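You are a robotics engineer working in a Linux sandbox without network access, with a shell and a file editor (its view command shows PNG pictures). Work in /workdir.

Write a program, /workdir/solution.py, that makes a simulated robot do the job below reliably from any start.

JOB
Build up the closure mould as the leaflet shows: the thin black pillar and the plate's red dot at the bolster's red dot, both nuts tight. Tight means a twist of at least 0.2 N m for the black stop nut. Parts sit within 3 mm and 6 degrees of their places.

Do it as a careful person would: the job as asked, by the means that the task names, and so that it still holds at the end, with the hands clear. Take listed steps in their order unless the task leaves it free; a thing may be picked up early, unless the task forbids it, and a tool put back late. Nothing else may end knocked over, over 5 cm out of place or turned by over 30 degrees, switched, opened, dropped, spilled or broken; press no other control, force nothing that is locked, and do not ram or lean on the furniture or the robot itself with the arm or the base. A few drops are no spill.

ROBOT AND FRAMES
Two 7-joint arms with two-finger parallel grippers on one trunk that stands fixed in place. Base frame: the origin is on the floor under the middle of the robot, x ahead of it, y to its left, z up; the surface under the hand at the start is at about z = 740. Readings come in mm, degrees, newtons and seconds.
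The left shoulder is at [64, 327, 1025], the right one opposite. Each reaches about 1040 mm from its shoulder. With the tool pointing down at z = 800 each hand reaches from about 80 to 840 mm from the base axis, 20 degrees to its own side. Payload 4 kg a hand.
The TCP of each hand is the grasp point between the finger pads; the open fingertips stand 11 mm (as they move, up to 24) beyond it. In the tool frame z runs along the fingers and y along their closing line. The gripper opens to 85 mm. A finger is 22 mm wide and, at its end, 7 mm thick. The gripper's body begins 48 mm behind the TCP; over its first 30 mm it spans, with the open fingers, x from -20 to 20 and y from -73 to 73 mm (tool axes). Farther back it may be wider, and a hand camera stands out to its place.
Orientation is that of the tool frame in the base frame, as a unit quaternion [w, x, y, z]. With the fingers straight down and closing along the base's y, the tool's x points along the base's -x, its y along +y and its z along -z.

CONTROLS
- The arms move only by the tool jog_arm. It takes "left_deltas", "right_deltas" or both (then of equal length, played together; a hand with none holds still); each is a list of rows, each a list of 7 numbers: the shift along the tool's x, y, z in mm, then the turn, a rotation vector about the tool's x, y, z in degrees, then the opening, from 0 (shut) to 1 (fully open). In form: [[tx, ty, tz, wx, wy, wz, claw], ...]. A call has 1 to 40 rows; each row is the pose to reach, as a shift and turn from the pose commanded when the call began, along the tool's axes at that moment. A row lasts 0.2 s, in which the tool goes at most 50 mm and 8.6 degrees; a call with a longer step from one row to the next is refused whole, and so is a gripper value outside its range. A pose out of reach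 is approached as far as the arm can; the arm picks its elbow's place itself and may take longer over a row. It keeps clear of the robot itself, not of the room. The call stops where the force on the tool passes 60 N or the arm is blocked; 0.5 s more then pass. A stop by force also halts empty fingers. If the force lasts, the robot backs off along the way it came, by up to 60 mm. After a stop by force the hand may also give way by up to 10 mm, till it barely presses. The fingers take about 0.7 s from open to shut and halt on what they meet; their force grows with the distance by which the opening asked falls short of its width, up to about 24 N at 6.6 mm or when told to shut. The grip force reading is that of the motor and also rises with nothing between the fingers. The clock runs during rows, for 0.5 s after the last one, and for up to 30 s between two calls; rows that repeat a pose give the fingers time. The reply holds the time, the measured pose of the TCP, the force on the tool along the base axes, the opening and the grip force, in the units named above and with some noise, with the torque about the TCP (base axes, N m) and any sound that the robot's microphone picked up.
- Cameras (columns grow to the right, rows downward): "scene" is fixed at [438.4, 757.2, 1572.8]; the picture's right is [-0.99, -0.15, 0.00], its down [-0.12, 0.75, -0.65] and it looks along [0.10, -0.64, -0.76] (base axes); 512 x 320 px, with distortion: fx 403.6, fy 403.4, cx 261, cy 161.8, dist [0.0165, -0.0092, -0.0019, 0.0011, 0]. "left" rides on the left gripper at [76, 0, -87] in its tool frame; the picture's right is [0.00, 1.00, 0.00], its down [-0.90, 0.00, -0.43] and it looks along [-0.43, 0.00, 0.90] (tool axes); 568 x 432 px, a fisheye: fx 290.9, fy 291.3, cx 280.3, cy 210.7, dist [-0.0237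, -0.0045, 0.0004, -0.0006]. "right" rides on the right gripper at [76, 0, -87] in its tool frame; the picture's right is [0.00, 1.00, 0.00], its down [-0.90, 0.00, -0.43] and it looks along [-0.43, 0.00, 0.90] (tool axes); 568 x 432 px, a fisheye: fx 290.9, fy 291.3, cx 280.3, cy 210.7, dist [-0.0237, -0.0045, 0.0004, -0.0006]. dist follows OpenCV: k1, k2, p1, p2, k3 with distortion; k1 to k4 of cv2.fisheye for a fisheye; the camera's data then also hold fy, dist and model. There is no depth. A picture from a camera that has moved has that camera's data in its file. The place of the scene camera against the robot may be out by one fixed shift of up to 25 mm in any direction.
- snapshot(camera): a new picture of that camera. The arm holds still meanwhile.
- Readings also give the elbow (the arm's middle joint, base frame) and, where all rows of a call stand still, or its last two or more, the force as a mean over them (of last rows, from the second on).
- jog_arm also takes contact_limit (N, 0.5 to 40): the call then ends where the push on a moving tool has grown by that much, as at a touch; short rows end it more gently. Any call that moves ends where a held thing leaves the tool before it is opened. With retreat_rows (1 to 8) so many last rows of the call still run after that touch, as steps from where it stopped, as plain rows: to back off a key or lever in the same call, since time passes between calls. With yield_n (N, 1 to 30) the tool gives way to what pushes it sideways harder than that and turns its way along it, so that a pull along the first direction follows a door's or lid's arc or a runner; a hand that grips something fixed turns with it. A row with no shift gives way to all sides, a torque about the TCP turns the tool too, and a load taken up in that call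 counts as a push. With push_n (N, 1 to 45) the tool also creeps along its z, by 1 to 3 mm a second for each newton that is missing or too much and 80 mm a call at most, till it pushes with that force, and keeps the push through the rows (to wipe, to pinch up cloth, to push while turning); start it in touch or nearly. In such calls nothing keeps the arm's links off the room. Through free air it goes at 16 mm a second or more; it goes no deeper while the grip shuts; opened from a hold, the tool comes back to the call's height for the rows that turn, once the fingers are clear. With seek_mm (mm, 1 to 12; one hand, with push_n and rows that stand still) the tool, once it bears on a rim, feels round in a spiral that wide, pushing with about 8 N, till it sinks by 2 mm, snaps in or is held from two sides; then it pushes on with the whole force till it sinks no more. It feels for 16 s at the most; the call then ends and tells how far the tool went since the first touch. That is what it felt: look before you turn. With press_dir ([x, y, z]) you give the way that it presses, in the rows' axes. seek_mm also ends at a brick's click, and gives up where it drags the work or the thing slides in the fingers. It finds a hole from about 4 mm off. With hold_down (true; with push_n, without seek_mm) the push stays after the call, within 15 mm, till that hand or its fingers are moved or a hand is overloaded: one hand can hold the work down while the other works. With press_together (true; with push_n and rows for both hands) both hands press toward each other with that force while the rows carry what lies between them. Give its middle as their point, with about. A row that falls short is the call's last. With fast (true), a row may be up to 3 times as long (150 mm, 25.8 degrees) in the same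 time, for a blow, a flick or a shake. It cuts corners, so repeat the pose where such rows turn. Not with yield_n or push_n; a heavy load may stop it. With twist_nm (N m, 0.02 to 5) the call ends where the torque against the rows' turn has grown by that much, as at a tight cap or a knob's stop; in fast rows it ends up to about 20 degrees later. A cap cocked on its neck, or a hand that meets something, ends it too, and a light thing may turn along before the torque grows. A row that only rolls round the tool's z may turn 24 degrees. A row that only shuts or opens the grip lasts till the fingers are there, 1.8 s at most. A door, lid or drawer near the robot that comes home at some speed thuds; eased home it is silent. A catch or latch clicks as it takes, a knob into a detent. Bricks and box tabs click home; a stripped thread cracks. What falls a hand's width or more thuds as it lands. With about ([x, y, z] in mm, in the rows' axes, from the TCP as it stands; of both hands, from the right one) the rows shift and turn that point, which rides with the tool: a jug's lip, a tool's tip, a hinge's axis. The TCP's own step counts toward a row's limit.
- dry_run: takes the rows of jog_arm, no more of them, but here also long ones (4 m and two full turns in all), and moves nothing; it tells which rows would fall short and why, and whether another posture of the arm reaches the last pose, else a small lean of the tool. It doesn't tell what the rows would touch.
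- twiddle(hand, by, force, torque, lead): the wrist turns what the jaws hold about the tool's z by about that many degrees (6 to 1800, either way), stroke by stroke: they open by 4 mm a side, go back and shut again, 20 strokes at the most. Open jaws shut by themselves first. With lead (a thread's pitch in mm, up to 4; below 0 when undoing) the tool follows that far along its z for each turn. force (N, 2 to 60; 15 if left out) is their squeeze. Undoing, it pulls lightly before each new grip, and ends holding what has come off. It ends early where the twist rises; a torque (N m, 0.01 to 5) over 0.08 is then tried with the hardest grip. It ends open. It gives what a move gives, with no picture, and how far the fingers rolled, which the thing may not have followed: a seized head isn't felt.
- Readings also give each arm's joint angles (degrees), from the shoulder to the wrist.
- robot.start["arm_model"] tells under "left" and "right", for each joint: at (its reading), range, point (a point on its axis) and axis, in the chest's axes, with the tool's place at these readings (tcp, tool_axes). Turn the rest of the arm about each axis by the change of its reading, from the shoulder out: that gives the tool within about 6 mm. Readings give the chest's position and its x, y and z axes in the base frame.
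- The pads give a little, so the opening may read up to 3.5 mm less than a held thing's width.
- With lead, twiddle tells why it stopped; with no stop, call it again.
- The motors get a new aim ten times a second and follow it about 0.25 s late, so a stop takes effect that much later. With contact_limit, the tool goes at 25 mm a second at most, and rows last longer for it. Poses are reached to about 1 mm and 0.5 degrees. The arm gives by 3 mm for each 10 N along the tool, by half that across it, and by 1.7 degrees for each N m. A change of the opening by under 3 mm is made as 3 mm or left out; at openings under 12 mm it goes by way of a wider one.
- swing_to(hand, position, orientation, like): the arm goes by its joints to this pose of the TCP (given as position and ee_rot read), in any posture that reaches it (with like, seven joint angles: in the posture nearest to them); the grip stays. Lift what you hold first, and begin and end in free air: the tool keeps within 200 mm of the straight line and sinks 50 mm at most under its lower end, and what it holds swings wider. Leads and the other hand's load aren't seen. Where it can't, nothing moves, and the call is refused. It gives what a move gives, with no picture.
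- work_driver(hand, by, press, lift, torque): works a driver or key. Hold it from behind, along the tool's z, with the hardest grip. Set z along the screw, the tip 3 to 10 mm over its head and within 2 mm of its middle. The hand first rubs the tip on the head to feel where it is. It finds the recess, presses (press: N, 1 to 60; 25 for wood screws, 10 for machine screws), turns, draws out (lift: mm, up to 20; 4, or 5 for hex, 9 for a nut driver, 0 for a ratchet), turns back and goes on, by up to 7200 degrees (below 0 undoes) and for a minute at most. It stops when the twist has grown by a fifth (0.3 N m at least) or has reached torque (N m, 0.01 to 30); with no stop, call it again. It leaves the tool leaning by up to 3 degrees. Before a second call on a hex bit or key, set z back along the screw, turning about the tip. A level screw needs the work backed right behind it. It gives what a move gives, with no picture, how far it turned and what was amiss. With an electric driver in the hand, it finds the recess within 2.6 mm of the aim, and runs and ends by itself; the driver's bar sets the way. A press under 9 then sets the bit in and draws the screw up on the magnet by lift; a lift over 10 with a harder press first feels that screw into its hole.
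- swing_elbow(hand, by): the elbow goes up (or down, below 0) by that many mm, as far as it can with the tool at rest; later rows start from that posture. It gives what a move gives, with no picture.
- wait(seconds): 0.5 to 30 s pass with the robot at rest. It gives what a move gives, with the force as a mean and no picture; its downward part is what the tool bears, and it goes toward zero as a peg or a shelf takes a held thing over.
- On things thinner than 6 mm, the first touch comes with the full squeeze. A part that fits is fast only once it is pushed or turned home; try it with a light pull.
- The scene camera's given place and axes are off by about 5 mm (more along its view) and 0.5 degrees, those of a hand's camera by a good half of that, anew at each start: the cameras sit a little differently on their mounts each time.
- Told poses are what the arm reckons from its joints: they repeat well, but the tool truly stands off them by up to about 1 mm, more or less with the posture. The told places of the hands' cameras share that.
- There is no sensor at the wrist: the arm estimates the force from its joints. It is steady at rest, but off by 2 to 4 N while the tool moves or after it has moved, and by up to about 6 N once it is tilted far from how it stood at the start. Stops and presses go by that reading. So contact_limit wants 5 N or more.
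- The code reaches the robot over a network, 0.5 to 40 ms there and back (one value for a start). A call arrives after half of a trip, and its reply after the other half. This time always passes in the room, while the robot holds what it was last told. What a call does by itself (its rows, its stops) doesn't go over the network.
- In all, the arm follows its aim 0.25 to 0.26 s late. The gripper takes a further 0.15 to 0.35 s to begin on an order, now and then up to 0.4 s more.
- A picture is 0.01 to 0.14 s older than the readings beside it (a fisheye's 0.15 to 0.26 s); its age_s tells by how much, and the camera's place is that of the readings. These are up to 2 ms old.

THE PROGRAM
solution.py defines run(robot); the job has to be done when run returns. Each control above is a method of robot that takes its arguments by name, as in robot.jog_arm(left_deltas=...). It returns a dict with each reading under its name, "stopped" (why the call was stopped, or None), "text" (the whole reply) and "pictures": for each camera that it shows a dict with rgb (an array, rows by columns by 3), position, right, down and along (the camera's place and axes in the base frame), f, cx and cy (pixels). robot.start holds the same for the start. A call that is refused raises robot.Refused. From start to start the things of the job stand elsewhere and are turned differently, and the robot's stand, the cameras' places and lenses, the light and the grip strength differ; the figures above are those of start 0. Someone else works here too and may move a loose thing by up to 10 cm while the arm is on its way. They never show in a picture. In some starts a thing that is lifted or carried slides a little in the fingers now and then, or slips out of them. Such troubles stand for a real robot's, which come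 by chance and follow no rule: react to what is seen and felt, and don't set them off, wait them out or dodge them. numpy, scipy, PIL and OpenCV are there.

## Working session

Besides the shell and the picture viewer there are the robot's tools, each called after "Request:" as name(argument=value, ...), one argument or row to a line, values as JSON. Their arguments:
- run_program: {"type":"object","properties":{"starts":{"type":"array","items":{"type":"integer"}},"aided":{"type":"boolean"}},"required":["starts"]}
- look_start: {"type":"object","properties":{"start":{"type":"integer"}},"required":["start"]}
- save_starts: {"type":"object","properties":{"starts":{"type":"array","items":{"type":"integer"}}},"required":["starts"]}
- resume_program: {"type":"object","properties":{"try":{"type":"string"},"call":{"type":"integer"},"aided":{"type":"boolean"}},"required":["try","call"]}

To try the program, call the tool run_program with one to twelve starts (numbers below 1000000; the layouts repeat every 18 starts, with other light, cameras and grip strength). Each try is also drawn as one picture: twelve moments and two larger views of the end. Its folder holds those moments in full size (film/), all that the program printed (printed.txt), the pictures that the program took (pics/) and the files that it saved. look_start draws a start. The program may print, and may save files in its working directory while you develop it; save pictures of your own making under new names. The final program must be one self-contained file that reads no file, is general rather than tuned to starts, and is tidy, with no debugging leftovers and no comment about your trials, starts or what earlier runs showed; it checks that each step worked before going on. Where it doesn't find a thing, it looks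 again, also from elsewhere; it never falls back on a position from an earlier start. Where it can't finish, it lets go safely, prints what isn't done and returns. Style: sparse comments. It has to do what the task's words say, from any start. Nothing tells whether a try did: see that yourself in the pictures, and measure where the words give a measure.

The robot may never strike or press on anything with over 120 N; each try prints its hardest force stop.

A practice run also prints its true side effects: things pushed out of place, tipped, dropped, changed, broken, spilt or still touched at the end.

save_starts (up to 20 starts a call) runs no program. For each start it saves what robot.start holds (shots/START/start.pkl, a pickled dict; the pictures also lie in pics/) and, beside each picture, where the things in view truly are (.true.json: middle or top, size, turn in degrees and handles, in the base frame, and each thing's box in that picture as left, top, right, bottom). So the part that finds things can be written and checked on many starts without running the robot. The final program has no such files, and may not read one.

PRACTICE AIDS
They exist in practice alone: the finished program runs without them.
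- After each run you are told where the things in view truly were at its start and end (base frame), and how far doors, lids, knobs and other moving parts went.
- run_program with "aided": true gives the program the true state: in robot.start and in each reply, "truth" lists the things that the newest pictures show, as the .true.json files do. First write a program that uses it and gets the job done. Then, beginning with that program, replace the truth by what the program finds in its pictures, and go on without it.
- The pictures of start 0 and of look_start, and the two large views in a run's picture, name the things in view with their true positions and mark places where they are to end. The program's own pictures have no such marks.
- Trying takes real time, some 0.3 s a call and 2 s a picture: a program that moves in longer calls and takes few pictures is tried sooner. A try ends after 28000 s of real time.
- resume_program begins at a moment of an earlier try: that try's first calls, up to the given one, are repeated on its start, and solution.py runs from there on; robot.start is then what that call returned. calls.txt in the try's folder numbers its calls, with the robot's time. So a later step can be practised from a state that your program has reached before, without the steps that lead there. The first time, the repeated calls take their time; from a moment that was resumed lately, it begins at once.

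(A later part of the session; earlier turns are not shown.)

```bash
cd /workdir/dev; cat p4_plan.py p5_look.py
```

```text
# ---------------------------------------------------------------- planning

# Width between the pads, height of the fingertips, depth of the hold behind them, highest holds (standing, lying),
# length of the way into the part's place, and the push that it gets there.
Part = collections.namedtuple('Part', 'width tip hold highest entry push')
PARTS = {'core': Part(22, 44, 12, (62, 42), 16, 18),
         'pillar': Part(16, 58, 11, (75, 50), 26, 14),
         'thin pillar': Part(14, 58, 11, (75, 50), 26, 14),
         'spring': Part(25.5, 7, 8, (17,), 58, 9),
         'plate': Part(19.6, 22, 11, (35,), 33, 14),
         'ring': Part(35, 9.3, 4, (14,), 30, 9),
         'nut': Part(27.6, 20, 4, (25,), 9, 6)}
SYMMETRY = {'core': 90, 'plate': 360}
REVERSIBLE = ('pillar', 'thin pillar', 'spring')

# The leaflet's order: part, places on the bolster, height over its deck. The first bore is at the red dot.
STEPS = [('core', POCKETS, -16), ('pillar', BORES[1:], -25.5), ('thin pillar', BORES[:1], -25.5), ('spring', BORES, 0),
         ('plate', [(0, 0)], 24.7), ('ring', POCKETS, 26.7), ('nut', STUDS, 34.7)]

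# How far the hand may lean against the part's axis.
STEEP = [0, 5, -5, 12, -12, 24, -24]
SLANTED = [36, -36, 45, -45, 54, -54]
CROSSWISE = [sign * lean for lean in (66, 78, 90, 102, 114, 126, 135, 144) for sign in (1, -1)]

# held is the part in the tool frame. Awkward holds have a swing, by which the shutting fingers turn the part.
Hold = collections.namedtuple('Hold', 'cost arm part held opening swing', defaults=(None, None))
Move = collections.namedtuple('Move', Hold._fields + ('goal',))
Push = collections.namedtuple('Push', 'cost arm part start axes shift')


def hand_for(held, goal):
    """The tool pose that brings a held thing to goal."""
    R = goal.R @ held.R.T
    return goal.p - R @ held.p, R


def gaps(balls, things):
    found = [(balls[:, 2] - balls[:, 3]).min() - TABLE]
    for thing in things:
        near = balls[np.linalg.norm(balls[:, :3] - thing.middle, axis=1) - balls[:, 3] < thing.size + 30]
        if len(near):
            found.append((thing.distance(near[:, :3]) - near[:, 3]).min())
    return np.array(found)


def hand_gaps(opening, p, R, things):
    return gaps(carried(hand_balls(opening), p, R), things)


def pose_cost(arm, p, R, opening, things, headroom):
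    if R[2, 2] > -0.48:
        return np.inf
    strain = max(arm.strain(p, R), arm.strain(p + headroom * UP, R))
    if strain > 1:
        return np.inf
    room = hand_gaps(opening, p, R, things)
    if room.min() < 0.5:
        return np.inf
    roll = wrap(split(R)[0] - arm.bearing(p, R))
    return strain ** 2 + 2 * (np.maximum(1 - room / 10, 0) ** 2).sum() + 4 * (1 + R[2, 2]) + (roll / 200) ** 2


def grasp(part, spin, lean, highest):
    spec, R = PARTS[part.kind], part.R @ tool(spin, lean)
    if part.tilt > 150:
        # The lower corner of the fingertips goes beside the axis, at the end that is down.
        end = part.place([0, 0, part.height - 2.5]) + 11 * np.sign(R[2, 0]) * R[:, 0]
    else:
        height = spec.tip + spec.hold * np.cos(np.radians(lean)) + 11 * abs(np.sin(np.radians(lean)))
        point = part.place([0, 0, min(height, highest) if part.upright else highest])
        floor = max(TABLE, point[2] - spec.width / 2) if abs(part.R[2, 2]) < 0.5 else TABLE
        end = point + spec.hold * R[:, 2]
        end[2] = max(end[2], floor + 2.5 + 11 * abs(R[2, 0]))
    return end - tip_length(spec.width) * R[:, 2], R


def holds(arms, part, things, leans, failed=(), heights=None, step=15):
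    """The ways to take hold of a part, easiest first."""
    spec, period = PARTS[part.kind], SYMMETRY.get(part.kind, 15)
    ends = [part, part.flipped()] if part.kind in REVERSIBLE else [part]
    heights = heights or (spec.highest[:1] if part.upright else spec.highest[::-1])
    found = {}
    for end, lean, highest, spin in itertools.product(ends, leans, heights, range(0, 360, step)):
        if abs(end.R[2] @ rz(spin)[:, 1]) > 0.14:
            continue
        p, R = grasp(end, spin, lean, highest)
        extra = part.upright * abs(lean) / 24 + 1.5 * heights.index(highest)
        extra += 3 * sum(np.linalg.norm(p - q) < 10 and angle(R[:, 0], S[:, 0]) < 25 for q, S in failed)
        for arm in arms:
            cost, key = pose_cost(arm, p, R, spec.width + 12, things, 90) + extra, (arm, end, lean, highest, spin % period)
            if cost < (found[key].cost if key in found else np.inf):
                found[key] = Hold(cost, arm, end, end.into(p, R), spec.width + 12)
    return sorted(found.values(), key=lambda hold: hold.cost)


def fits_in(part, things):
    return min(thing.distance(part.skin()).min() for thing in things) > -1.5


def awkward_holds(arms, part, things, failed=()):
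    """Holds on a lying part off its middle, askew or by its ends, for where the plain ones have no room."""
    found, spare = [], part.height / 2 - 8
    for skew, off in itertools.product((0, 20, -20, 40, -40, 56, -56, 75, -75, 90), {0, 8, -8, spare, -spare}):
        swing = skew if abs(skew) < 60 else skew - 90 * np.sign(skew)
        if abs(off) > 8 and skew or not all(fits_in(part.swung(share * swing), things) for share in (0.5, 1)):
            continue
        for hold in holds(arms, part.swung(skew), things, SLANTED + CROSSWISE, failed, [part.height / 2 + off]):
            p, R = hand_for(hold.held, hold.part)
            opening = next((o for o in range(25, 86, 6) if hand_gaps(o, p, R, [part])[1] > 3.5), None)
            if opening and hand_gaps(opening, p, R, things).min() > 0.5:
                cost = hold.cost + abs(swing) / 20 + abs(skew) / 60 + abs(off) / 8
                found.append(Hold(cost, hold.arm, part, part.swung(swing).into(p, R), opening, swing))
    return sorted(found, key=lambda hold: hold.cost)[:12]


def pushes(arms, part, things):
    """The ways to push a part along with the shut fingers, easiest first."""
    skin, found = part.skin(), []
    stances = list(itertools.product((90, -90), STEEP + SLANTED, [0]))
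    stances += itertools.product((90, -90, 0, 180), (0, 6, -6, 12, -12), (24, -24, 36, -36, 48, -48))
    for az, aside in itertools.product(heading(part.R[:, 2]) + np.arange(0, 360, 15), (0, 7, -7, 14, -14)):
        way, across, _ = rz(az).T
        if not fits_in(part.moved(part.p + 30 * way, part.R), things):
            continue
        behind = skin[abs((skin - part.middle) @ across - aside) < 14]
        back = ((part.middle - behind) @ way).max() + 13
        foot = at(part.middle + aside * across - back * way, behind[:, 2].min() + 2.5)
        extra = abs(aside) / 7 + 2 * np.linalg.norm(np.cross(part.R[:, 2], way)) * (abs(part.R[2, 2]) < 0.5)
        hands = []
        for side, lean, pitch in stances:
            R = rz(az) @ turn([0, pitch, 0]) @ turn([lean, 0, 0]) @ tool(side)
            p = foot + (11 * abs(R[2, 0]) + 7 * abs(R[2, 1])) * UP - tip_length(0) * R[:, 2]
            for arm in [arm for arm in arms if arm.strain(p, R) < 1.3]:
                starts = (q for q in p - np.arange(0, 50, 4)[:, None] * way if hand_gaps(0, q, R, [part])[1] > 4)
                hands += [(abs(pitch) / 24, arm, q, R) for q in itertools.islice(starts, 1)]
        for length in range(0, 131, 13):
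            end = part.moved(part.p + max(length - 6, 0) * way, part.R)
            if not hands or not fits_in(end, things):
                break
            hands = [(max(cost, pose_cost(arm, p + length * way, R, 0, things, 60)), arm, p, R) for cost, arm, p, R in hands]
            hands = sorted((hand for hand in hands if hand[0] < np.inf), key=lambda hand: hand[0])[:20]
            if hands and length > 30:
                cost, arm, p, R = hands[0]
                found.append(Push(cost + extra + length / 40, arm, end, p, R, length * way))
    return sorted(found, key=lambda push: push.cost)


def plan(options, goal, things):
    """The easiest move that takes a part to goal in one of these holds, or None."""
    best, headroom = None, 45 if goal.kind == 'nut' else 100
    for hold in options:
        if best and hold.cost > best.cost:
            break
        for spin in range(0, 360, SYMMETRY.get(goal.kind, 15)):
            end = goal.moved(goal.p, goal.R @ rz(spin))
            p, R = hand_for(hold.held, end)
            if abs(R[2, 1]) > 0.14:
                continue
            cost = hold.cost + pose_cost(hold.arm, p, R, PARTS[goal.kind].width + 8, things, headroom)
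            if cost < (best.cost if best else np.inf):
                best = Move(cost, *hold[1:], end)
    return best


# ---------------------------------------------------------------- the workplace

def without(things, thing, within=1.0):
    return [t for t in things if t.kind != thing.kind or np.linalg.norm(t.middle - thing.middle) > within]


def nearest(views, thing, count=3):
    showing = [v for v in views if v.sample(v.open, thing.middle[None, None])[0, 0] > 0.5]
    return sorted(showing or views, key=lambda v: apart(v.p, thing.middle))[:count]


def refine(thing, views, others, slack=4.0):
    """Fits a thing that rests on something; sets sure if the pictures bear it out."""
    spin = {'plate': 2, 'rack': 2, 'bolster': 2, 'core': 6}.get(thing.kind, 0 if abs(thing.R[2, 2]) > 0.99 else 6)
    lean = 0.5 * ('pillar' in thing.kind)
    # The highlight on lying steel is a stronger edge than its sides, which only the colour shows.
    glaring = COLOURS.get(thing.kind) == 'steel' and not thing.upright and thing.middle[2] < TABLE + 18
    views = [view.tinted() if glaring else view for view in nearest(views, thing)]
    seen = fit(thing, views, [slack, slack, 0.3, lean, lean, spin], others=others)[0]
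    seen.sure = seen.share > (0.2 if glaring else 0.31)
    return seen


def evident(part, views):
    """Whether a fitted part is really there: steel by its edges alone, a painted part by its colour too."""
    colour, top = COLOURS.get(part.kind, 'steel'), part.solids[-1]
    if colour == 'steel':
        return part.share > 0.44
    pts = part.place(circle(0, 0, top.z1 - 1, top.a - 2)[None, :, :3])
    return part.share > 0.33 and max(view.sample(view.maps[colour], pts).mean() for view in views) > 0.25


class Workplace:
    """What is known of the bench, and the ways to get about over it and to look at it."""

    def __init__(self, robot):
        self.arms = [Arm(robot, 'left'), Arm(robot, 'right')]
        self.facing, self.bench = find_bench([View(pic) for pic in robot.start['pictures'].values()])
        self.mould = self.leaflet = self.rack = self.busy = None
        self.loose, self.doubted, self.sightings = [], [], {}
        self.open = [Thing(kind, [*xy, DECK + z]) for kind, places, z in STEPS for xy in places]

    def things(self, but=None):
        fixed = self.mould.pieces() if self.mould else []
        if self.leaflet:
            fixed += [self.leaflet, Thing('stand', at(self.leaflet.p, TABLE), rz(self.leaflet.yaw + 90))]
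        fixed += [self.rack] if self.rack else []
        return without(fixed + self.loose, but) if but else fixed + self.loose

    def due(self):
        """The open places of the present step, in the mould's frame."""
        return [place for place in self.open if place.kind == self.open[0].kind]

    def missing(self, kind):
        return sum(t.kind == kind for t in self.open) - sum(t.kind == kind for t in self.loose)

    def build_in(self, place):
        self.open.remove(place)
        self.mould.built.append(place)
        log('BUILT', place.kind, place.p)

    # ------------------------------------------------------------ getting about

    def parking(self, arm):
        az = arm.side * 55 + 0.5 * self.facing
        return at(arm.shoulder, 1080) + 430 * rz(az)[:, 0], tool(az)

    def route(self, arm, p, R, margin):
        """Rows up, across and down that keep hand and load clear of everything."""
        body, things = arm.body(), self.things()
        step = 40.0 if arm.held is None else 30.0
        best = np.inf, None
        for rise, bulge in sorted(itertools.product((0, 25, 50, 80, 120, 170, 240), (0, -70, 70, -150, 150)),
                                  key=lambda c: c[0] + abs(c[1])):
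            z = min(arm.p[2], p[2]) + rise + margin
            legs = [(at(arm.p, max(z, arm.p[2])), arm.R), (at(p, max(z, p[2])), R)]
            climb = len(arm.rows(legs[:1], step)) - 1
            if bulge:
                across = arm.rows(legs, step)[climb:]
                q, S = across[len(across) // 2]
                legs.insert(1, (q + bulge * unit(at(q - arm.shoulder, 0)), S))
            across = arm.rows(legs, step)[climb:]
            strain = max(arm.strain(q, S) for q, S in across)
            room = min(gaps(carried(body, q, S), things).min() for q, S in across)
            fault = max(strain - 1.05, 0) + max(22 - room, 0) / 8
            if fault < best[0] - 0.02:
                best = fault, legs, across
                note = rise, bulge, strain, room  # dev
            if fault == 0:
                break
        log('  route', np.array(note))
        rows = arm.rows((self.lowered(arm, best[2]) if arm.held and not margin else best[1]) + [(p, R)], step)
        return rows + rows[-1:] * 2

    def lowered(self, arm, rows):
        """The same way with the load kept low, yet above all loose things, which may have been moved."""
        body, things = arm.body(), self.things()
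        tallest = max((t.skin()[:, 2].max() for t in self.loose), default=TABLE)
        floor = arm.p[2] + max(tallest + 6, TABLE + 45) - arm.load().skin()[:, 2].min()
        needed = [next((z for z in np.arange(floor, q[2], 8) if arm.strain(at(q, z), S) < 1
                        and gaps(carried(body, at(q, z), S), things).min() > 22), q[2]) for q, S in rows]
        steps = abs(np.arange(len(rows))[:, None] - np.arange(len(rows)))
        heights = (needed - 40 * np.maximum(steps - 1, 0)).max(1)
        log('  lowered', np.round(heights).astype(int), 'from', round(rows[0][0][2]))
        return [(at(q, z), S) for (q, S), z in zip(rows, heights)]

    def travel(self, arm, p, R):
        if self.busy not in (None, arm):
            self.travel(self.busy, *self.parking(self.busy))
        self.busy = arm
        for margin in (0, 50, 100):
            arm.jog(self.route(arm, p, R, margin))
            if arm.near(p, R, 7):
                return
            log('  off the route', arm.stopped)
            arm.go((at(arm.p, max(arm.p[2], 1000)), arm.R))
            arm.unfold(*self.parking(arm))
        arm.barred.append(arm.wrist(p, R))
        raise Astray('the %s arm does not get to its place' % arm.name, p)

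    # ------------------------------------------------------------ taking pictures

    def view_pose(self, spot, eye):
        """An arm and a pose that bring its camera near to eye, with spot in sight."""
        options, things = [], self.things()
        for arm, lean, aside in itertools.product(self.arms, (40, 25, 12, 0), (0, 40, -40, 80, -80)):
            R, out = tool(self.facing + aside, lean), unit(at(eye - arm.shoulder, 0))
            for shift in (0, -40, 40, -80, 80, -130, 130, -200, -300):
                p = eye + shift * out - R @ CAMERA_AT
                if arm.strain(p, R) < 0.75 and hand_gaps(85, p, R, things).min() > 30:
                    off = angle(spot - eye - shift * out, R @ SIGHT)
                    cost = abs(shift) / 50 + off / 30 + abs(aside) / 100 + lean / 100 + apart(spot, arm.shoulder) / 150
                    options.append((cost, arm, p, R))
                    break
        return min(options, key=lambda o: o[0], default=[None] * 4)[1:]

    def pictures_from(self, poses):
        views = []
        for arm in sorted(self.arms, key=lambda a: a is not self.busy):
            mine = [(p, R) for owner, p, R in poses if owner is arm]
            while mine:
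                mine.sort(key=lambda pose: apart(pose[0], arm.p))
                arm.opening = 85.0
                with contextlib.suppress(Astray):
                    self.travel(arm, *mine.pop(0))
                    views.append(arm.snap())
        return views

    def sweep(self, offset):
        near, _, right, left = self.bench
        sides = np.linspace(max(right + 150, -520), min(left - 150, 520), 5) + offset
        spots = [rz(self.facing) @ [near + x + offset, y, TABLE] for x in (40, 290) for y in sides]
        return self.pictures_from([self.view_pose(spot, at(spot, 1120)) for spot in spots])

    def look_round(self, spot, first=45):
        eyes = [at(spot, 1070) + 135 * rz(self.facing + first + 90 * k)[:, 0] for k in range(4)]
        return self.pictures_from([self.view_pose(at(spot, 770), eye) for eye in eyes])

    def calibrate(self, arm, thing):
        """Finds the camera's place on the hand from views of one thing with the hand rolled."""
        centre = thing.place([0, 0, thing.solids[0].z1])
        for lean in (0, 10, 20, 30):
            R = tool(heading(centre - arm.shoulder), lean)
            p = centre - (130 + lean) * R[:, 2]
            poses = [(p, R @ rz(roll)) for roll in (-95, 0, 95)]
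            if all(arm.strain(q, S) < 0.9 and hand_gaps(85, q, S, self.things()).min() > 20 for q, S in poses):
                break
        else:
            return thing
        views, seen = self.pictures_from([(arm, *pose) for pose in poses]), thing
        for slack in (5, 2):
            seen, mount = fit(seen, views, [slack, slack, 0.2, 0, 0, slack / 2], mount_slack=[2.2, 2.2, 4, 0.4, 0.4, 0.4])
        log('calibrated', arm.name, thing.kind, mount, seen.p, seen.yaw, seen.share)
        if seen.share < 0.4:
            return thing
        arm.mount = mount
        return seen

    # ------------------------------------------------------------ taking stock

    def find(self, views, look, count=1, least=0.5):
        area = self.bench + [8, -8, 8, -8]
        area[1] = min(area[1], area[0] + 600)
        return search(views, look, area, self.facing, self.things(), count, least)

    def get_bearings(self):
        """Finds bench, bolster and leaflet and calibrates the cameras; returns the pictures of the bench."""
        views = []
        for offset in (0, 70):
            views += self.sweep(offset)
            self.facing, self.bench = find_bench(views)
            if found := self.find(views, 'bolster', least=0.6):
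                break
        else:
            raise Stuck('the bolster is not to be found')
        self.mould = Mould(found[0])
        self.leaflet = next(iter(self.find(views, 'leaflet', least=0.7)), None)
        for arm in sorted(self.arms, key=lambda a: a is not self.busy):
            self.mould = self.calibrate(arm, self.mould)
            if arm.mount.any():
                self.sightings[arm] = self.mould
        if not self.sightings:
            raise Stuck('the bolster does not show clearly from close by')
        views = [view.shifted(view.arm.mount) for view in views]
        if self.leaflet:
            self.leaflet = fit(self.leaflet, views, [8, 8, 0, 0.5, 0.5, 2])[0]
            log('leaflet', self.leaflet.p, self.leaflet.yaw, self.leaflet.share)
        return views

    def admit(self, part):
        """Adds a part to the loose ones, unless its place is taken or has proved empty."""
        taken = min(t.distance(part.middle) for t in self.things()) < 3
        if self.missing(part.kind) and not taken and not self.disproved(part):
            self.loose.append(part)

    def disproved(self, part):
        return len(self.doubted) - len(without(self.doubted, part, 10)) > 1

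    def find_plate(self, views):
        for plate in self.find(views, 'plate', least=0.55) if self.missing('plate') else []:
            plate = refine(plate, views, self.things())
            if plate.sure:
                self.admit(plate)

    def find_pillars(self, views):
        if self.rack is None:
            self.rack = next((refine(t, views, []) for t in self.find(views, 'rack', least=0.55)), None)
        for x in SLOTS if self.rack else []:
            foot = self.rack.place([x, 0, 6])
            pts, close = foot + np.arange(45, 84, 4)[None, :, None] * UP, nearest(views, Thing('pillar', foot))
            dark = np.mean([view.sample(view.maps['dark'], pts).mean() for view in close])
            pillar = refine(Thing('thin pillar' if dark > 0.25 else 'pillar', foot), close, [self.rack], 1.5)
            log('  slot', dark, pillar.share)
            if pillar.sure:
                self.admit(pillar)

    def take_stock(self, views):
        """Finds the parts that stand or lie as they were laid out."""
        self.find_plate(views)
        self.find_pillars(views)
        for kind in ('spring', 'ring', 'core', 'nut'):
            known, look = self.things(), 'lying nut' if kind == 'nut' else kind
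            found = [refine(t, views, known) for t in self.find(views, look, self.missing(kind) + 4, 0.4)]
            found.sort(key=lambda t: -t.score - 0.7 * t.share)
            log('  found', kind, *['%.2f/%.2f(%.0f,%.0f)' % (t.score, t.share, *t.middle[:2]) for t in found])
            for part in found:
                if part.score + 0.7 * part.share > 0.87 and min(t.distance(part.middle) for t in known) > 10:
                    self.admit(part)
        dev_note('stock', *self.things())

    def survey(self):
        views = self.get_bearings()
        for offset in (70, -50, None):
            self.take_stock(views)
            if offset is None or len(self.loose) == len(self.open):
                return
            views += self.sweep(offset)

    # ------------------------------------------------------------ finding what has fallen or been moved

    def seat(self, place, views):
        """The part that shows at an open place, if any, and how high it stands over its seat."""
        mould = fit(self.mould, views, [1, 1, 0.5, 0, 0, 0.3])[0]
        goal = place.out_of(mould.p, mould.R)
        slack = [0.6, 0.6, 3, 0.7, 0.7, 2 * (goal.kind in SYMMETRY)]
        fits = [fit(goal.moved(goal.p + dz * UP, goal.R), views, slack, others=mould.pieces())[0]
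                for dz in range(0, PARTS[goal.kind].entry + 1, 7)]
        part = max(fits, key=lambda t: t.share - 0.08 * (t.p[2] > goal.p[2] + 4))
        log('  seat', goal.kind, place.p, *['%.1f:%.2f' % (t.p[2] - goal.p[2], t.share) for t in fits], evident(part, views), 'true err', dev_true(goal))
        return (part, part.p[2] - goal.p[2]) if evident(part, views) else (None, np.inf)

    def review(self, spot, views):
        """Checks what is believed to be near spot against pictures taken round it."""
        if self.rack and apart(self.rack.p, spot) < 200 and not refine(self.rack, views, self.things(self.rack)).sure:
            old, self.rack = self.rack, None
            self.loose = [t for t in self.loose if old.distance(t.p) > 0]
        checked = [refine(t, views, self.things(t), 2.0) if apart(t.middle, spot) < 200 else t for t in self.loose]
        log('  review', *['%s %.2f' % (t.kind, t.share) for t in checked if t not in self.loose])
        self.loose = [t for t, old in zip(checked, self.loose) if t is old or t.sure and not self.disproved(t)]
        if apart(self.mould.p, spot) < 220:
            for place in self.due():
                part, high = self.seat(place, views) if self.missing(place.kind) else (None, 0)
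                if part and high < 3 and part.share > 0.55 and place.kind != 'nut':
                    self.build_in(place)
                elif part and not self.disproved(part):
                    self.loose = without(self.loose, part, 10) + [part]
        self.find_plate(views)
        if self.rack is None or apart(self.rack.p, spot) < 200:
            self.find_pillars(views)

    def at_rest(self, part, views):
        """A hunted part, in one of its plain poses on the bench if it is near to one."""
        if part.kind in REVERSIBLE and part.tilt > 90:
            part = part.flipped()
        tilt, known = min((0, LYING[part.kind], 180), key=lambda t: abs(t - part.tilt)), self.things()
        rest = pose_on_table(part.kind, *part.middle[:2], heading(part.R[:, 2]) if tilt % 180 else part.yaw, tilt)
        axis = rest.place(np.linspace(2, rest.height - 2, 8)[:, None] * UP)
        if (abs(tilt - part.tilt) < 16 and abs(rest.middle[2] - part.middle[2]) < 6
                and min(t.distance(axis).min() for t in known) > 3):
            return refine(rest, views, known, 2.0)
        return part

    def hunt(self, views, kind, spot=None):
        """Poses in which a part of this kind seems to show, near spot or anywhere on the bench."""
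        near, far, right, left = self.bench
        pts = grid(near, min(far, near + 650), right, left, TABLE, 4).reshape(-1, 3) @ rz(self.facing).T
        if spot is not None:
            pts = pts[np.hypot(*(pts - spot)[:, :2].T) < 280]
        hunt = Hunt(views, kind, self.things())
        found = hunt.among(np.vstack([pts + z * UP for z in range(8, 130, 4)]))
        return [t for t in found if not self.disproved(t) and (spot is None or t.score > hunt.least and t.share > 0.3)]

    def hunt_plate(self, views, spot, yaw):
        """Fits the plate under the spot where it was last, at any height."""
        fits = [fit(Thing('plate', at(spot, z), rz(yaw)), views, [10, 10, 6, 6, 6, 8], others=self.things())[0]
                for z in np.arange(TABLE, TABLE + 120, 10)]
        fits = [fit(t, views, [4, 4, 4, 4, 4, 3], others=self.things())[0] for t in fits]
        log('  plate', *['%.0f:%.2f' % (t.p[2], t.share) for t in fits])
        return [t for t in sorted(fits, key=lambda t: -t.share) if t.share > 0.45]

    def recover(self, spot, yaw=0.0):
        """Looks round a spot, then farther afield, until every part of the present step is known again."""
        kind, spots, offsets = self.open[0].kind, [spot, spot], [0, 70]
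        for looks in range(12):
            if not spots and not offsets:
                return
            if not spots:
                views = self.sweep(offsets.pop(0))
                self.find_plate(views)
                leads = [t.middle for t in self.hunt(views, kind)] if kind != 'plate' else []
                spots = [p for k, p in enumerate(leads) if all(apart(p, q) > 80 for q in leads[:k])][:3] + [self.mould.p]
            spot, leads = spots.pop(0), []
            views = self.look_round(spot, 45 * ((looks + len(self.doubted) + 1) % 2))
            if len(views) < 2:
                continue
            self.review(spot, views)
            for lost in [k for k in PARTS if self.missing(k)]:
                for part in self.hunt_plate(views, spot, yaw)[:1] if lost == 'plate' else self.hunt(views, lost, spot)[:1]:
                    if apart(part.middle, spot) > 130:
                        leads.append(part.middle)
                    else:
                        self.loose.append(part if lost == 'plate' else self.at_rest(part, views))
                        log('  FOUND', lost, self.loose[-1].middle, self.loose[-1].tilt, 'true err', dev_true(self.loose[-1]))
            dev_note('recover', *self.things())
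            if not leads and not self.missing(kind):
                return
            spots = leads + spots
```

```bash
cd /workdir/dev; cat p6_job.py
```

```text
# ---------------------------------------------------------------- the job

PITCH = 1.25
TIGHT, TWIST = 0.2, 0.35
SLIDE = 6.3
LIFTING_REACH = {'plate': 865, 'core': 890}


class Job(Workplace):
    def __init__(self, robot):
        super().__init__(robot)
        self.robot = robot
        self.failed, self.weighed = [], []
        self.idle = 0

    # ------------------------------------------------------------ choosing the next move

    def free_spots(self, part):
        """Places on the bench with room for a part, those on its way to the mould and well inside the edge first."""
        near, _, right, left = self.bench
        pts = grid(near + 70, near + 330, right + 90, left - 90, TABLE, 15).reshape(-1, 3) @ rz(self.facing).T
        room = np.min([t.distance(pts) for t in self.things(part)], 0) - part.size
        way = np.linalg.norm(pts - self.mould.p, axis=1) + np.linalg.norm(pts - part.p, axis=1)
        edge = np.maximum(near + 180 - pts @ rz(self.facing)[:, 0], 0)
        spots = []
        for k in np.argsort(way + 0.7 * edge - 4 * np.minimum(room, 70)):
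            if room[k] > 18 and len(spots) < 24 and all(apart(pts[k], s) > 60 for s in spots):
                spots.append(pts[k, :2])
        return spots

    def holds(self, part, leans, things):
        return holds(self.arms, part, things, leans, self.failed)

    def detour(self, part, goal, leans):
        """A first move to a place on the bench from which the part can be stood up and built in."""
        things, spots = self.things(part), self.free_spots(part)
        stands = (pose_on_table(part.kind, *xy, goal.yaw) for xy in spots)
        stands = ((s, then.cost) for s in stands if (then := plan(self.holds(s, leans, things), goal, things)))
        stands = list(itertools.islice(stands, 10))

        def roundabout(start, via):
            return (apart(start, via) + apart(via, goal.p) - apart(start, goal.p)) / 150

        def stand_up(thing, places):
            options = self.holds(thing, STEEP + SLANTED, things)
            if thing.upright and not options:
                options = holds(self.arms, thing, things, range(-27, 28, 3), self.failed, step=5)[:40]
            moves = [(m.cost + rest + roundabout(thing.p, s.p), m) for s, rest in places if (m := plan(options, s, things))]
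            return min(moves, key=lambda m: m[0], default=(np.inf, None))

        cost, move = stand_up(part, stands)
        if part.upright or cost < 7 or part.kind not in LYING:
            return move
        options = self.holds(part, SLANTED + CROSSWISE, things)
        if not options and 70 < part.tilt < 110:
            options = awkward_holds(self.arms, part, things, self.failed)
        layings = []
        for xy, yaw in itertools.product(spots, range(0, 360, 30)):
            lying = pose_on_table(part.kind, *xy, yaw, LYING[part.kind])
            if len(layings) < 6 and (first := plan(options, lying, things)):
                then = stand_up(lying, sorted(stands, key=lambda s: apart(s[0].p, xy))[:2])[0]
                layings += [(first.cost + then + roundabout(part.p, xy), first)] if then < min(cost - 0.5, 8) else []
        return min(layings, key=lambda m: m[0], default=(0, move))[1]

    def push_for(self, part):
        """A push that brings a part to where the fingers get round it, or at least farther from the mould."""
        things, (near, _, right, left) = self.things(part), self.bench
        usable, best = [], None
        for push in pushes(self.arms, part, things):
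            x, y, _ = push.part.middle @ rz(self.facing)
            if x > near + 50 and right + 50 < y < left - 50 and all(apart(push.start, p) > 10 for p, _ in self.failed):
                usable.append(push)
        outward = [push for push in usable if apart(push.part.middle, self.mould.p) > apart(part.middle, self.mould.p) + 10]
        outward.sort(key=lambda push: 8 * push.cost - apart(push.part.middle, self.mould.p))
        for push in usable[:45] + outward[:15]:
            if not best or push.cost < best.cost:
                options = self.holds(push.part, STEEP + SLANTED + CROSSWISE, things)
                if options and (not best or push.cost + options[0].cost < best.cost):
                    best = push._replace(cost=push.cost + options[0].cost)
        return best or next(iter(outward), None)

    def hemmed_in(self, part):
        """Whether a part lies so near the mould that it will be hard to take when its turn comes."""
        earlier = itertools.takewhile(lambda place: place.kind != part.kind, self.open)
        things = self.things(part) + [place.out_of(self.mould.p, self.mould.R) for place in earlier]
        now, then = (min((hold.cost for hold in self.holds(part, STEEP + SLANTED + CROSSWISE, t)), default=99)
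                     for t in (self.things(part), things))
        return then > now + 2

    def early_move(self):
        """A move that gets such a part out while the mould is still low."""
        for part in self.loose:
            if part not in self.weighed and self.mould.distance(part.middle) < 120:
                self.weighed.append(part)
                goal = next(place for place in self.open if place.kind == part.kind).out_of(self.mould.p, self.mould.R)
                if self.hemmed_in(part) and (move := self.detour(part, goal, STEEP)):
                    return move
        return None

    def choose(self):
        """The next move, and the place in the mould if it ends there."""
        if self.idle < 5 and (move := self.early_move()):
            return move, None
        kind, places = self.open[0].kind, self.due()
        parts = sorted((t for t in self.loose if t.kind == kind), key=lambda t: (not t.upright, apart(t.p, self.mould.p)))
        for part in parts:
            if self.mould.distance(at(part.middle, TABLE + 20)) < 5:
                parts = [part]
                places.sort(key=lambda place: apart(self.mould.place(place.p), part.middle))
                break
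        for place, leans in itertools.product(places, [[0]] if kind == 'nut' else [STEEP, STEEP + SLANTED]):
            goal = place.out_of(self.mould.p, self.mould.R)
            moves = [plan(self.holds(part, leans, self.things(part)), goal, self.things(part)) for part in parts]
            if any(moves):
                return min(filter(None, moves), key=lambda m: m.cost + 0.3 * (m.arm is not self.busy)), place
            for part in parts:
                if move := self.detour(part, goal, leans):
                    return move, None
        for part in parts:
            if push := self.push_for(part):
                return push, None
        self.reject(parts[0], 'there is no way to take the %s to its place')

    def reject(self, part, why):
        self.loose = without(self.loose, part)
        self.doubted.append(part)
        raise Astray(why % part.kind, part.middle, part.yaw)

    # ------------------------------------------------------------ taking and putting down

    def locate(self, part, view):
        """The part as a close view shows it, at its place or moved from there."""
        others = self.things(part)
        seen = refine(part, [view], others, 3.0)
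        log('  seen', part.kind, seen.middle - part.middle, seen.share, 'true err', dev_true(seen))
        look, (x, y, _) = part.kind if part.upright else 'lying ' + part.kind, part.middle
        if seen.share < 0.42 and look in LOOKS and part.middle[2] < TABLE + 45:
            for found in search([view], look, (x - 130, x + 130, y - 130, y + 130), 0, others, 2):
                found = refine(found, [view], others, 2.0)
                log('  searched', part.kind, found.middle - part.middle, found.score, found.share)
                if found.score + 0.7 * found.share > 0.9 and found.share > seen.share - 0.1:
                    return found
        if not seen.sure:
            self.reject(part, 'the %s is not where it was')
        return seen

    def hover(self, move, p, R):
        """A place over the grasp from which the part is in sight, and the opening to have there."""
        top, things = move.part.skin()[:, 2].max(), self.things()
        options = []
        for opening, z in itertools.product((min(move.opening + 18, 85), move.opening), np.arange(75, 140, 5) + top):
            q = at(p - 0.5 * (z - p[2]) * R[:, 2], z)
            merit = min(hand_gaps(opening, q, R, things).min(), 22) - 50 * max(move.arm.strain(q, R) - 1, 0)
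            options.append((merit, q, opening))
        return max(options, key=lambda o: o[0])[1:]

    def pick(self, move):
        """Looks at the part from close by and takes hold of it; False if the move has to be planned anew."""
        arm, part, swing = move.arm, move.part, move.swing or 0
        if not arm.mount.any():
            self.calibrate(arm, part)
        p, R = hand_for(move.held, part.swung(swing))
        above, arm.opening = self.hover(move, p, R)
        self.travel(arm, above, R)
        seen = self.locate(part, arm.snap())
        dev_note('seen', seen)
        if seen.tilt < 4:
            seen = seen.moved(seen.middle - seen.height / 2 * UP, rz(seen.yaw))
        self.loose = without(self.loose, part) + [seen]
        if apart(seen.middle, part.middle) > 12 or np.linalg.norm(turn_of(part.R.T @ seen.R)) > 15:
            return False
        p, R = hand_for(move.held, seen.swung(swing))
        wider = min(move.opening + 8, 85)
        arm.opening = wider if hand_gaps(wider, p, R, self.things(seen))[1:].min(initial=99) > 6 else move.opening
        arm.settle(at(p, above[2] - 30), R)
        reached = arm.go((p, R), step=5.0, contact_limit=9)
        if reached:
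            arm.grip(0.0)
        if reached and (abs(arm.width - PARTS[part.kind].width + 0.5) < 3.3 if move.swing is None else arm.width > 10):
            held = move.held.out_of(p, R).into(arm.p, arm.R)
            arm.take(held.moved(held.p - held.middle * [0, 1, 0], held.R))
            self.loose = without(self.loose, seen)
            return True
        overturned = seen.kind == 'ring' and seen.upright and abs(arm.width - 29.7) < 2
        if reached:
            arm.grip(move.opening)
        arm.go((at(arm.p, above[2]), R))
        if overturned:
            self.loose[-1] = seen.flipped()
            return False
        self.failed.append((p, R))
        self.reject(seen, 'the fingers did not close on the %s' if reached else 'the way down to the %s is not free')

    def lift(self, arm):
        """Lifts the load; what is too heavy for the stretched arm is first drawn nearer along the bench."""
        (p, R), things = arm.aim, self.things()
        excess = apart(p, arm.shoulder) - LIFTING_REACH.get(arm.held.kind, np.inf)
        if excess > 0:
            ends = [p + excess * (1 + abs(a) / 130) * rz(heading(arm.shoulder - p) + a)[:, 0] for a in (0, 20, -20, 40, -40)]
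            end = max(ends, key=lambda q: min(gaps(carried(arm.body(), q, R), things)[1:].min(), 10))
            arm.go((end, R), step=5.0, contact_limit=15)
        arm.rise(50, step=10.0, rest=0)

    def shove(self, push):
        arm = push.arm
        arm.opening = 0.0
        self.travel(arm, push.start + 60 * UP, push.axes)
        if arm.go((push.start, push.axes), step=5.0, contact_limit=7):
            arm.go((push.start + push.shift, push.axes), step=5.0, contact_limit=12)
            arm.go((arm.p - 4 * unit(push.shift), push.axes))
        else:
            self.failed.append((push.start, push.axes))
        arm.rise(60, step=12.0)
        self.loose = without(self.loose, push.part.moved(push.part.p - push.shift, push.part.R), 10)
        raise Astray('the %s had to be pushed clear' % push.part.kind, push.part.middle, push.part.yaw)

    def inspect_load(self, arm, view):
        """Measures how the part sits in the fingers; True if it has slid."""
        load, half, tip = arm.load(), arm.width / 2 + 7.5, tip_length(arm.width)
        fingers = [Thing('finger', [0, y, tip - 60]).out_of(arm.p, arm.R) for y in (-half, half)]
        axes = np.column_stack([unit(np.cross(arm.R[:, 1], load.R[:, 2])), arm.R[:, 1], load.R[:, 2]])
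        pivot = arm.p + (tip - PARTS[load.kind].hold) * arm.R[:, 2], axes
        spin = 2 * (load.kind in SYMMETRY)
        # One picture tells little along the line of sight, so the freer guesses have to fit much better.
        guesses = [(0.0, load, [0.6, 0.4, 0.5, 0.3, 0.3, spin]),
                   (0.13, load.moved(load.p - 4.5 * UP, load.R), [0.3, 0.4, 2, 0.3, 0.3, spin]),
                   (0.33, load, [1, 0.4, 4, 0.3, 7, 2 * spin])]
        fits = [(fit(guess, [view], slack, pivot, fingers, masked=False)[0], doubt) for doubt, guess, slack in guesses]
        seen = max(fits, key=lambda f: f[0].share - f[1])[0]
        slid = np.linalg.norm(seen.p - load.p) > 2.5 or angle(seen.R[:, 2], load.R[:, 2]) > 3
        log('  in hand', load.kind, *[x for t, _ in fits for x in (np.round((t.middle - load.middle) @ axes, 1), np.round(turn_of(t.R @ load.R.T) @ axes, 1)[1:], t.share, '*' * (t is seen))], 'SLID' * bool(slid), 'true err', dev_true(seen))
        dev_note('hand', load, seen)
        if seen.share < 0.3:
            return False
        arm.held = seen.into(arm.p, arm.R)
        return slid

    def carry(self, arm, goal, height):
        """Brings the load to a height over goal; returns the picture that it was last checked in."""
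        for _ in range(3):
            p, R = hand_for(arm.held, goal)
            self.travel(arm, p + height * UP, R)
            view = arm.snap()
            if not self.inspect_load(arm, view):
                break
        return view

    def release(self, arm, rise):
        part, arm.held = arm.load(), None
        arm.grip(PARTS[part.kind].width + 8)
        arm.rise(rise, step=15.0, rest=2)
        return part

    def set_down(self, arm, goal):
        self.carry(arm, goal, 45)
        p, R = hand_for(arm.held, goal)
        arm.go((p + 11 * UP, R), step=5.0, contact_limit=9)
        for limit in (5, 8):
            if arm.p[2] > p[2] + 2.5:
                arm.go((p - 7 * UP, R), step=1.3, contact_limit=limit)
        log('  set down', arm.p - p)
        return goal.moved(at(self.release(arm, 55).p, goal.p[2]), goal.R)

    def put_aside(self, arm):
        """Frees the hand by putting its load on the bench; returns where that is."""
        load, things = arm.load(), self.things()
        poses = [(0, 0)] + [(yaw, LYING[load.kind]) for yaw in range(0, 360, 30) if load.kind in LYING]
        for (yaw, tilt), xy in itertools.product(poses, self.free_spots(load)):
            goal = pose_on_table(load.kind, *xy, yaw if tilt else load.yaw, tilt)
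            if move := plan([Hold(0, arm, load, arm.held)], goal, things):
                return self.set_down(arm, move.goal)
        arm.go((at(arm.p, TABLE), arm.R), step=4.0, contact_limit=6)
        return self.release(arm, 70)

    # ------------------------------------------------------------ building in

    def line_up(self, arm, seat):
        """Brings the load just over its seat, by a picture that shows both; returns the seat in the base frame."""
        entry, mould = PARTS[seat.kind].entry, self.sightings.get(arm, self.mould)
        view = self.carry(arm, seat.out_of(mould.p, mould.R), entry + 24)
        mould = fit(mould, [view], [1, 1, 0.5, 0, 0, 0.3], others=[arm.load()])[0]
        log('  mould', mould.p - self.mould.p, mould.yaw - self.mould.yaw, mould.share)
        dev_note('mould', mould)
        goal = seat.out_of(mould.p, mould.R)
        p, R = hand_for(arm.held, goal)
        if hand_gaps(round(arm.width), p, R, self.things()).min() < -1.5 or goal.kind == 'nut' and R[2, 2] > -0.998:
            raise Astray('the %s sits askew in the fingers' % goal.kind, goal.p)
        arm.settle(p + (entry + 5) * UP, R)
        return goal

    def feel_in(self, arm, goal):
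        """Lowers the part to goal, working it in if it catches; returns how far it stays short."""
        p, R = hand_for(arm.held, goal)
        push = PARTS[goal.kind].push
        for manner in ('straight', 'wiggle', 'seek'):
            here, down = arm.aim[0], (-UP @ arm.aim[1]).tolist()
            if manner == 'wiggle':
                base, twist = at(goal.p, arm.load().p[2]), 0.5 if goal.kind == 'plate' else 2
                poses = [goal.moved(base + 0.8 * rz(60 * k)[:, 0], rz(twist * np.sin(1.4 * k)) @ goal.R) for k in range(10)]
                arm.jog([hand_for(arm.held, pose) for pose in poses] + [(at(p, here[2]), R)], push_n=push, press_dir=down)
            elif manner == 'seek':
                arm.jog([arm.aim] * 3, push_n=push, seek_mm=4, press_dir=down)
            if arm.load().p[2] > goal.p[2] + 2.5:
                arm.go((at(arm.p if manner == 'seek' else p, p[2] - 6), R), step=3.0, contact_limit=push)
            short = arm.load().p[2] - goal.p[2]
            log('  short by', manner, short)
            if short < (2.5 if manner == 'straight' else SLIDE):
                break
        return short

    def insert(self, arm, seat):
        entry = PARTS[seat.kind].entry
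        for _ in range(2):
            goal = self.line_up(arm, seat)
            short = self.feel_in(arm, goal)
            if short < SLIDE:
                self.release(arm, entry + 45)
                return
            arm.rise(entry + 24 - short, step=8.0)
        raise Astray('the %s does not go in' % seat.kind, goal.p)

    def catches(self, arm):
        """Gives the nut a first turn on its stud; a light pull shows whether the thread has caught."""
        p, R = arm.aim
        arm.jog([(p, R @ rz(a)) for a in range(8, int(min(137, 165 + arm.roll_sign * arm.joints[6])), 8)], push_n=5, twist_nm=0.5)
        low = arm.p[2]
        log('  stroke', arm.p - p, arm.force, arm.stopped)
        arm.rise(7.5, step=1.5, rest=2)
        log('  pull', arm.p[2] - low, arm.force)
        caught = arm.p[2] < low + 1.5
        arm.rise(-4.5 * caught)
        return caught

    def start_nut(self, arm, seat, on_stud):
        for k in range(7):
            if k or not on_stud:
                p, R = hand_for(arm.held, self.line_up(arm, seat))
                arm.go((p + UP + 1.6 * (k > 1) * rz(144 * k)[:, 0], R), step=2.0, contact_limit=6)
                log('  short by', arm.p[2] - p[2])
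            if self.catches(arm):
                return
            arm.rise(20, step=5.0)
        raise Astray('the nut does not catch its thread', arm.load().p)

    def tighten(self, arm, spot):
        """Turns the nut down with the TCP at spot; returns the greatest twist that it has taken."""
        R, twists = tool(heading(spot - arm.shoulder) + 70), []
        for _ in range(8):
            arm.settle(spot, R)
            arm.read(self.robot.twiddle(hand=arm.name, by=900, force=15, torque=TWIST, lead=PITCH))
            log('  twiddled', arm.p, arm.width, arm.stopped, arm.joints)
            if arm.stopped:
                # A weak grip slips on the nut before the twist asked for.
                slip = re.search(r'about ([\d.]+) N m', arm.stopped)
                twists.append(float(slip[1]) if slip else TWIST * ('torque asked' in arm.stopped))
                if twists[-1] > 1.3 * TIGHT or len(twists) == 3:
                    break
        return max(twists, default=0.0)

    def screw_on(self, arm, seat, on_stud):
        stud = self.mould.place(seat.p)
        if not on_stud or arm.load().p[2] > stud[2] + 3:
            self.start_nut(arm, seat, on_stud)
        spot, _ = grasp(Thing('nut', at(arm.load().p, stud[2] + 3)), 0, 0, *PARTS['nut'].highest)
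        arm.held = None
        arm.grip(PARTS['nut'].width + 14)
        twist = self.tighten(arm, spot)
        arm.rise(55, step=15.0, rest=2)
        if twist < 1.1 * TIGHT:
            raise Astray('the nut did not come tight', stud)

    def make_move(self):
        kind = self.open[0].kind
        if not any(t.kind == kind for t in self.loose):
            raise Astray('no %s is at hand' % kind, self.mould.p)
        move, place = self.choose()
        arm, kind = move.arm, move.part.kind
        if isinstance(move, Push):
            log('MOVE push', kind, arm.name, move.part.middle, move.shift, move.cost)
            self.shove(move)
        log('MOVE', kind, arm.name, move.part.middle, 'tilt', move.part.tilt, 'to', move.goal.p, move.goal.tilt, 'cost', move.cost, 'final', place is not None, 'swing', move.swing, 'pick', *split(hand_for(move.held, move.part.swung(move.swing or 0))[1]), 'put', *split(hand_for(move.held, move.goal)[1]))
        if not self.pick(move):
            return
        on_stud = place and kind == 'nut' and apart(arm.load().p, move.goal.p) < 8
        if not on_stud:
            self.lift(arm)
        if place is None:
            part = self.set_down(arm, move.goal)
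            if move.swing is not None:
                raise Astray('the %s was held awkwardly' % kind, part.middle)
            self.loose.append(part)
            return
        seat = move.goal.into(self.mould.p, self.mould.R)
        if kind == 'nut':
            self.screw_on(arm, seat, on_stud)
        else:
            self.insert(arm, seat)
        if self.seat(place, [arm.snap()])[1] > 3.5 and self.seat(place, self.look_round(move.goal.p))[1] > 3.5:
            raise Astray('the %s does not show in its place' % kind, move.goal.p)
        self.build_in(place)

    def clear_hands(self):
        """Puts down whatever is held; returns where to look for it."""
        for arm in self.arms:
            if arm.held:
                try:
                    part = self.put_aside(arm)
                    return part.middle, part.yaw
                except Astray as trouble:
                    return trouble.spot, trouble.yaw
        return None

    def work(self):
        for arm in self.arms:
            arm.unfold(*self.parking(arm))
        self.survey()
        while self.open:
            left = len(self.open)
            try:
                self.make_move()
            except Astray as trouble:
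                print('Looking again: %s.' % trouble)
                log('ASTRAY', trouble)
                self.recover(*(self.clear_hands() or (trouble.spot, trouble.yaw)))
                if self.open and not any(t.kind == self.open[0].kind for t in self.loose):
                    if not self.doubted:
                        raise Stuck('a %s is not to be found' % self.open[0].kind)
                    self.doubted, self.idle = [], self.idle + 5
            self.idle = self.idle + 1 if len(self.open) == left else 0
            if self.idle > 18:
                raise Stuck('a %s cannot be brought into its place' % self.open[0].kind)

    def withdraw(self):
        with contextlib.suppress(Astray, self.robot.Refused):
            self.clear_hands()
            if self.busy:
                self.travel(self.busy, *self.parking(self.busy))


def run(robot):
    robot = Counted(robot)  # dev
    job = Job(robot)
    try:
        job.work()
    except Exception as reason:
        log('FAILED', __import__('traceback').format_exc())
        left = collections.Counter(place.kind for place in job.open)
        print('Stopped: %s. Not built in: %s.' % (reason, ', '.join('%d %s' % (n, kind) for kind, n in left.items())))
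    else:
        print('The mould is built up and both nuts are tight.')
    job.withdraw()
```

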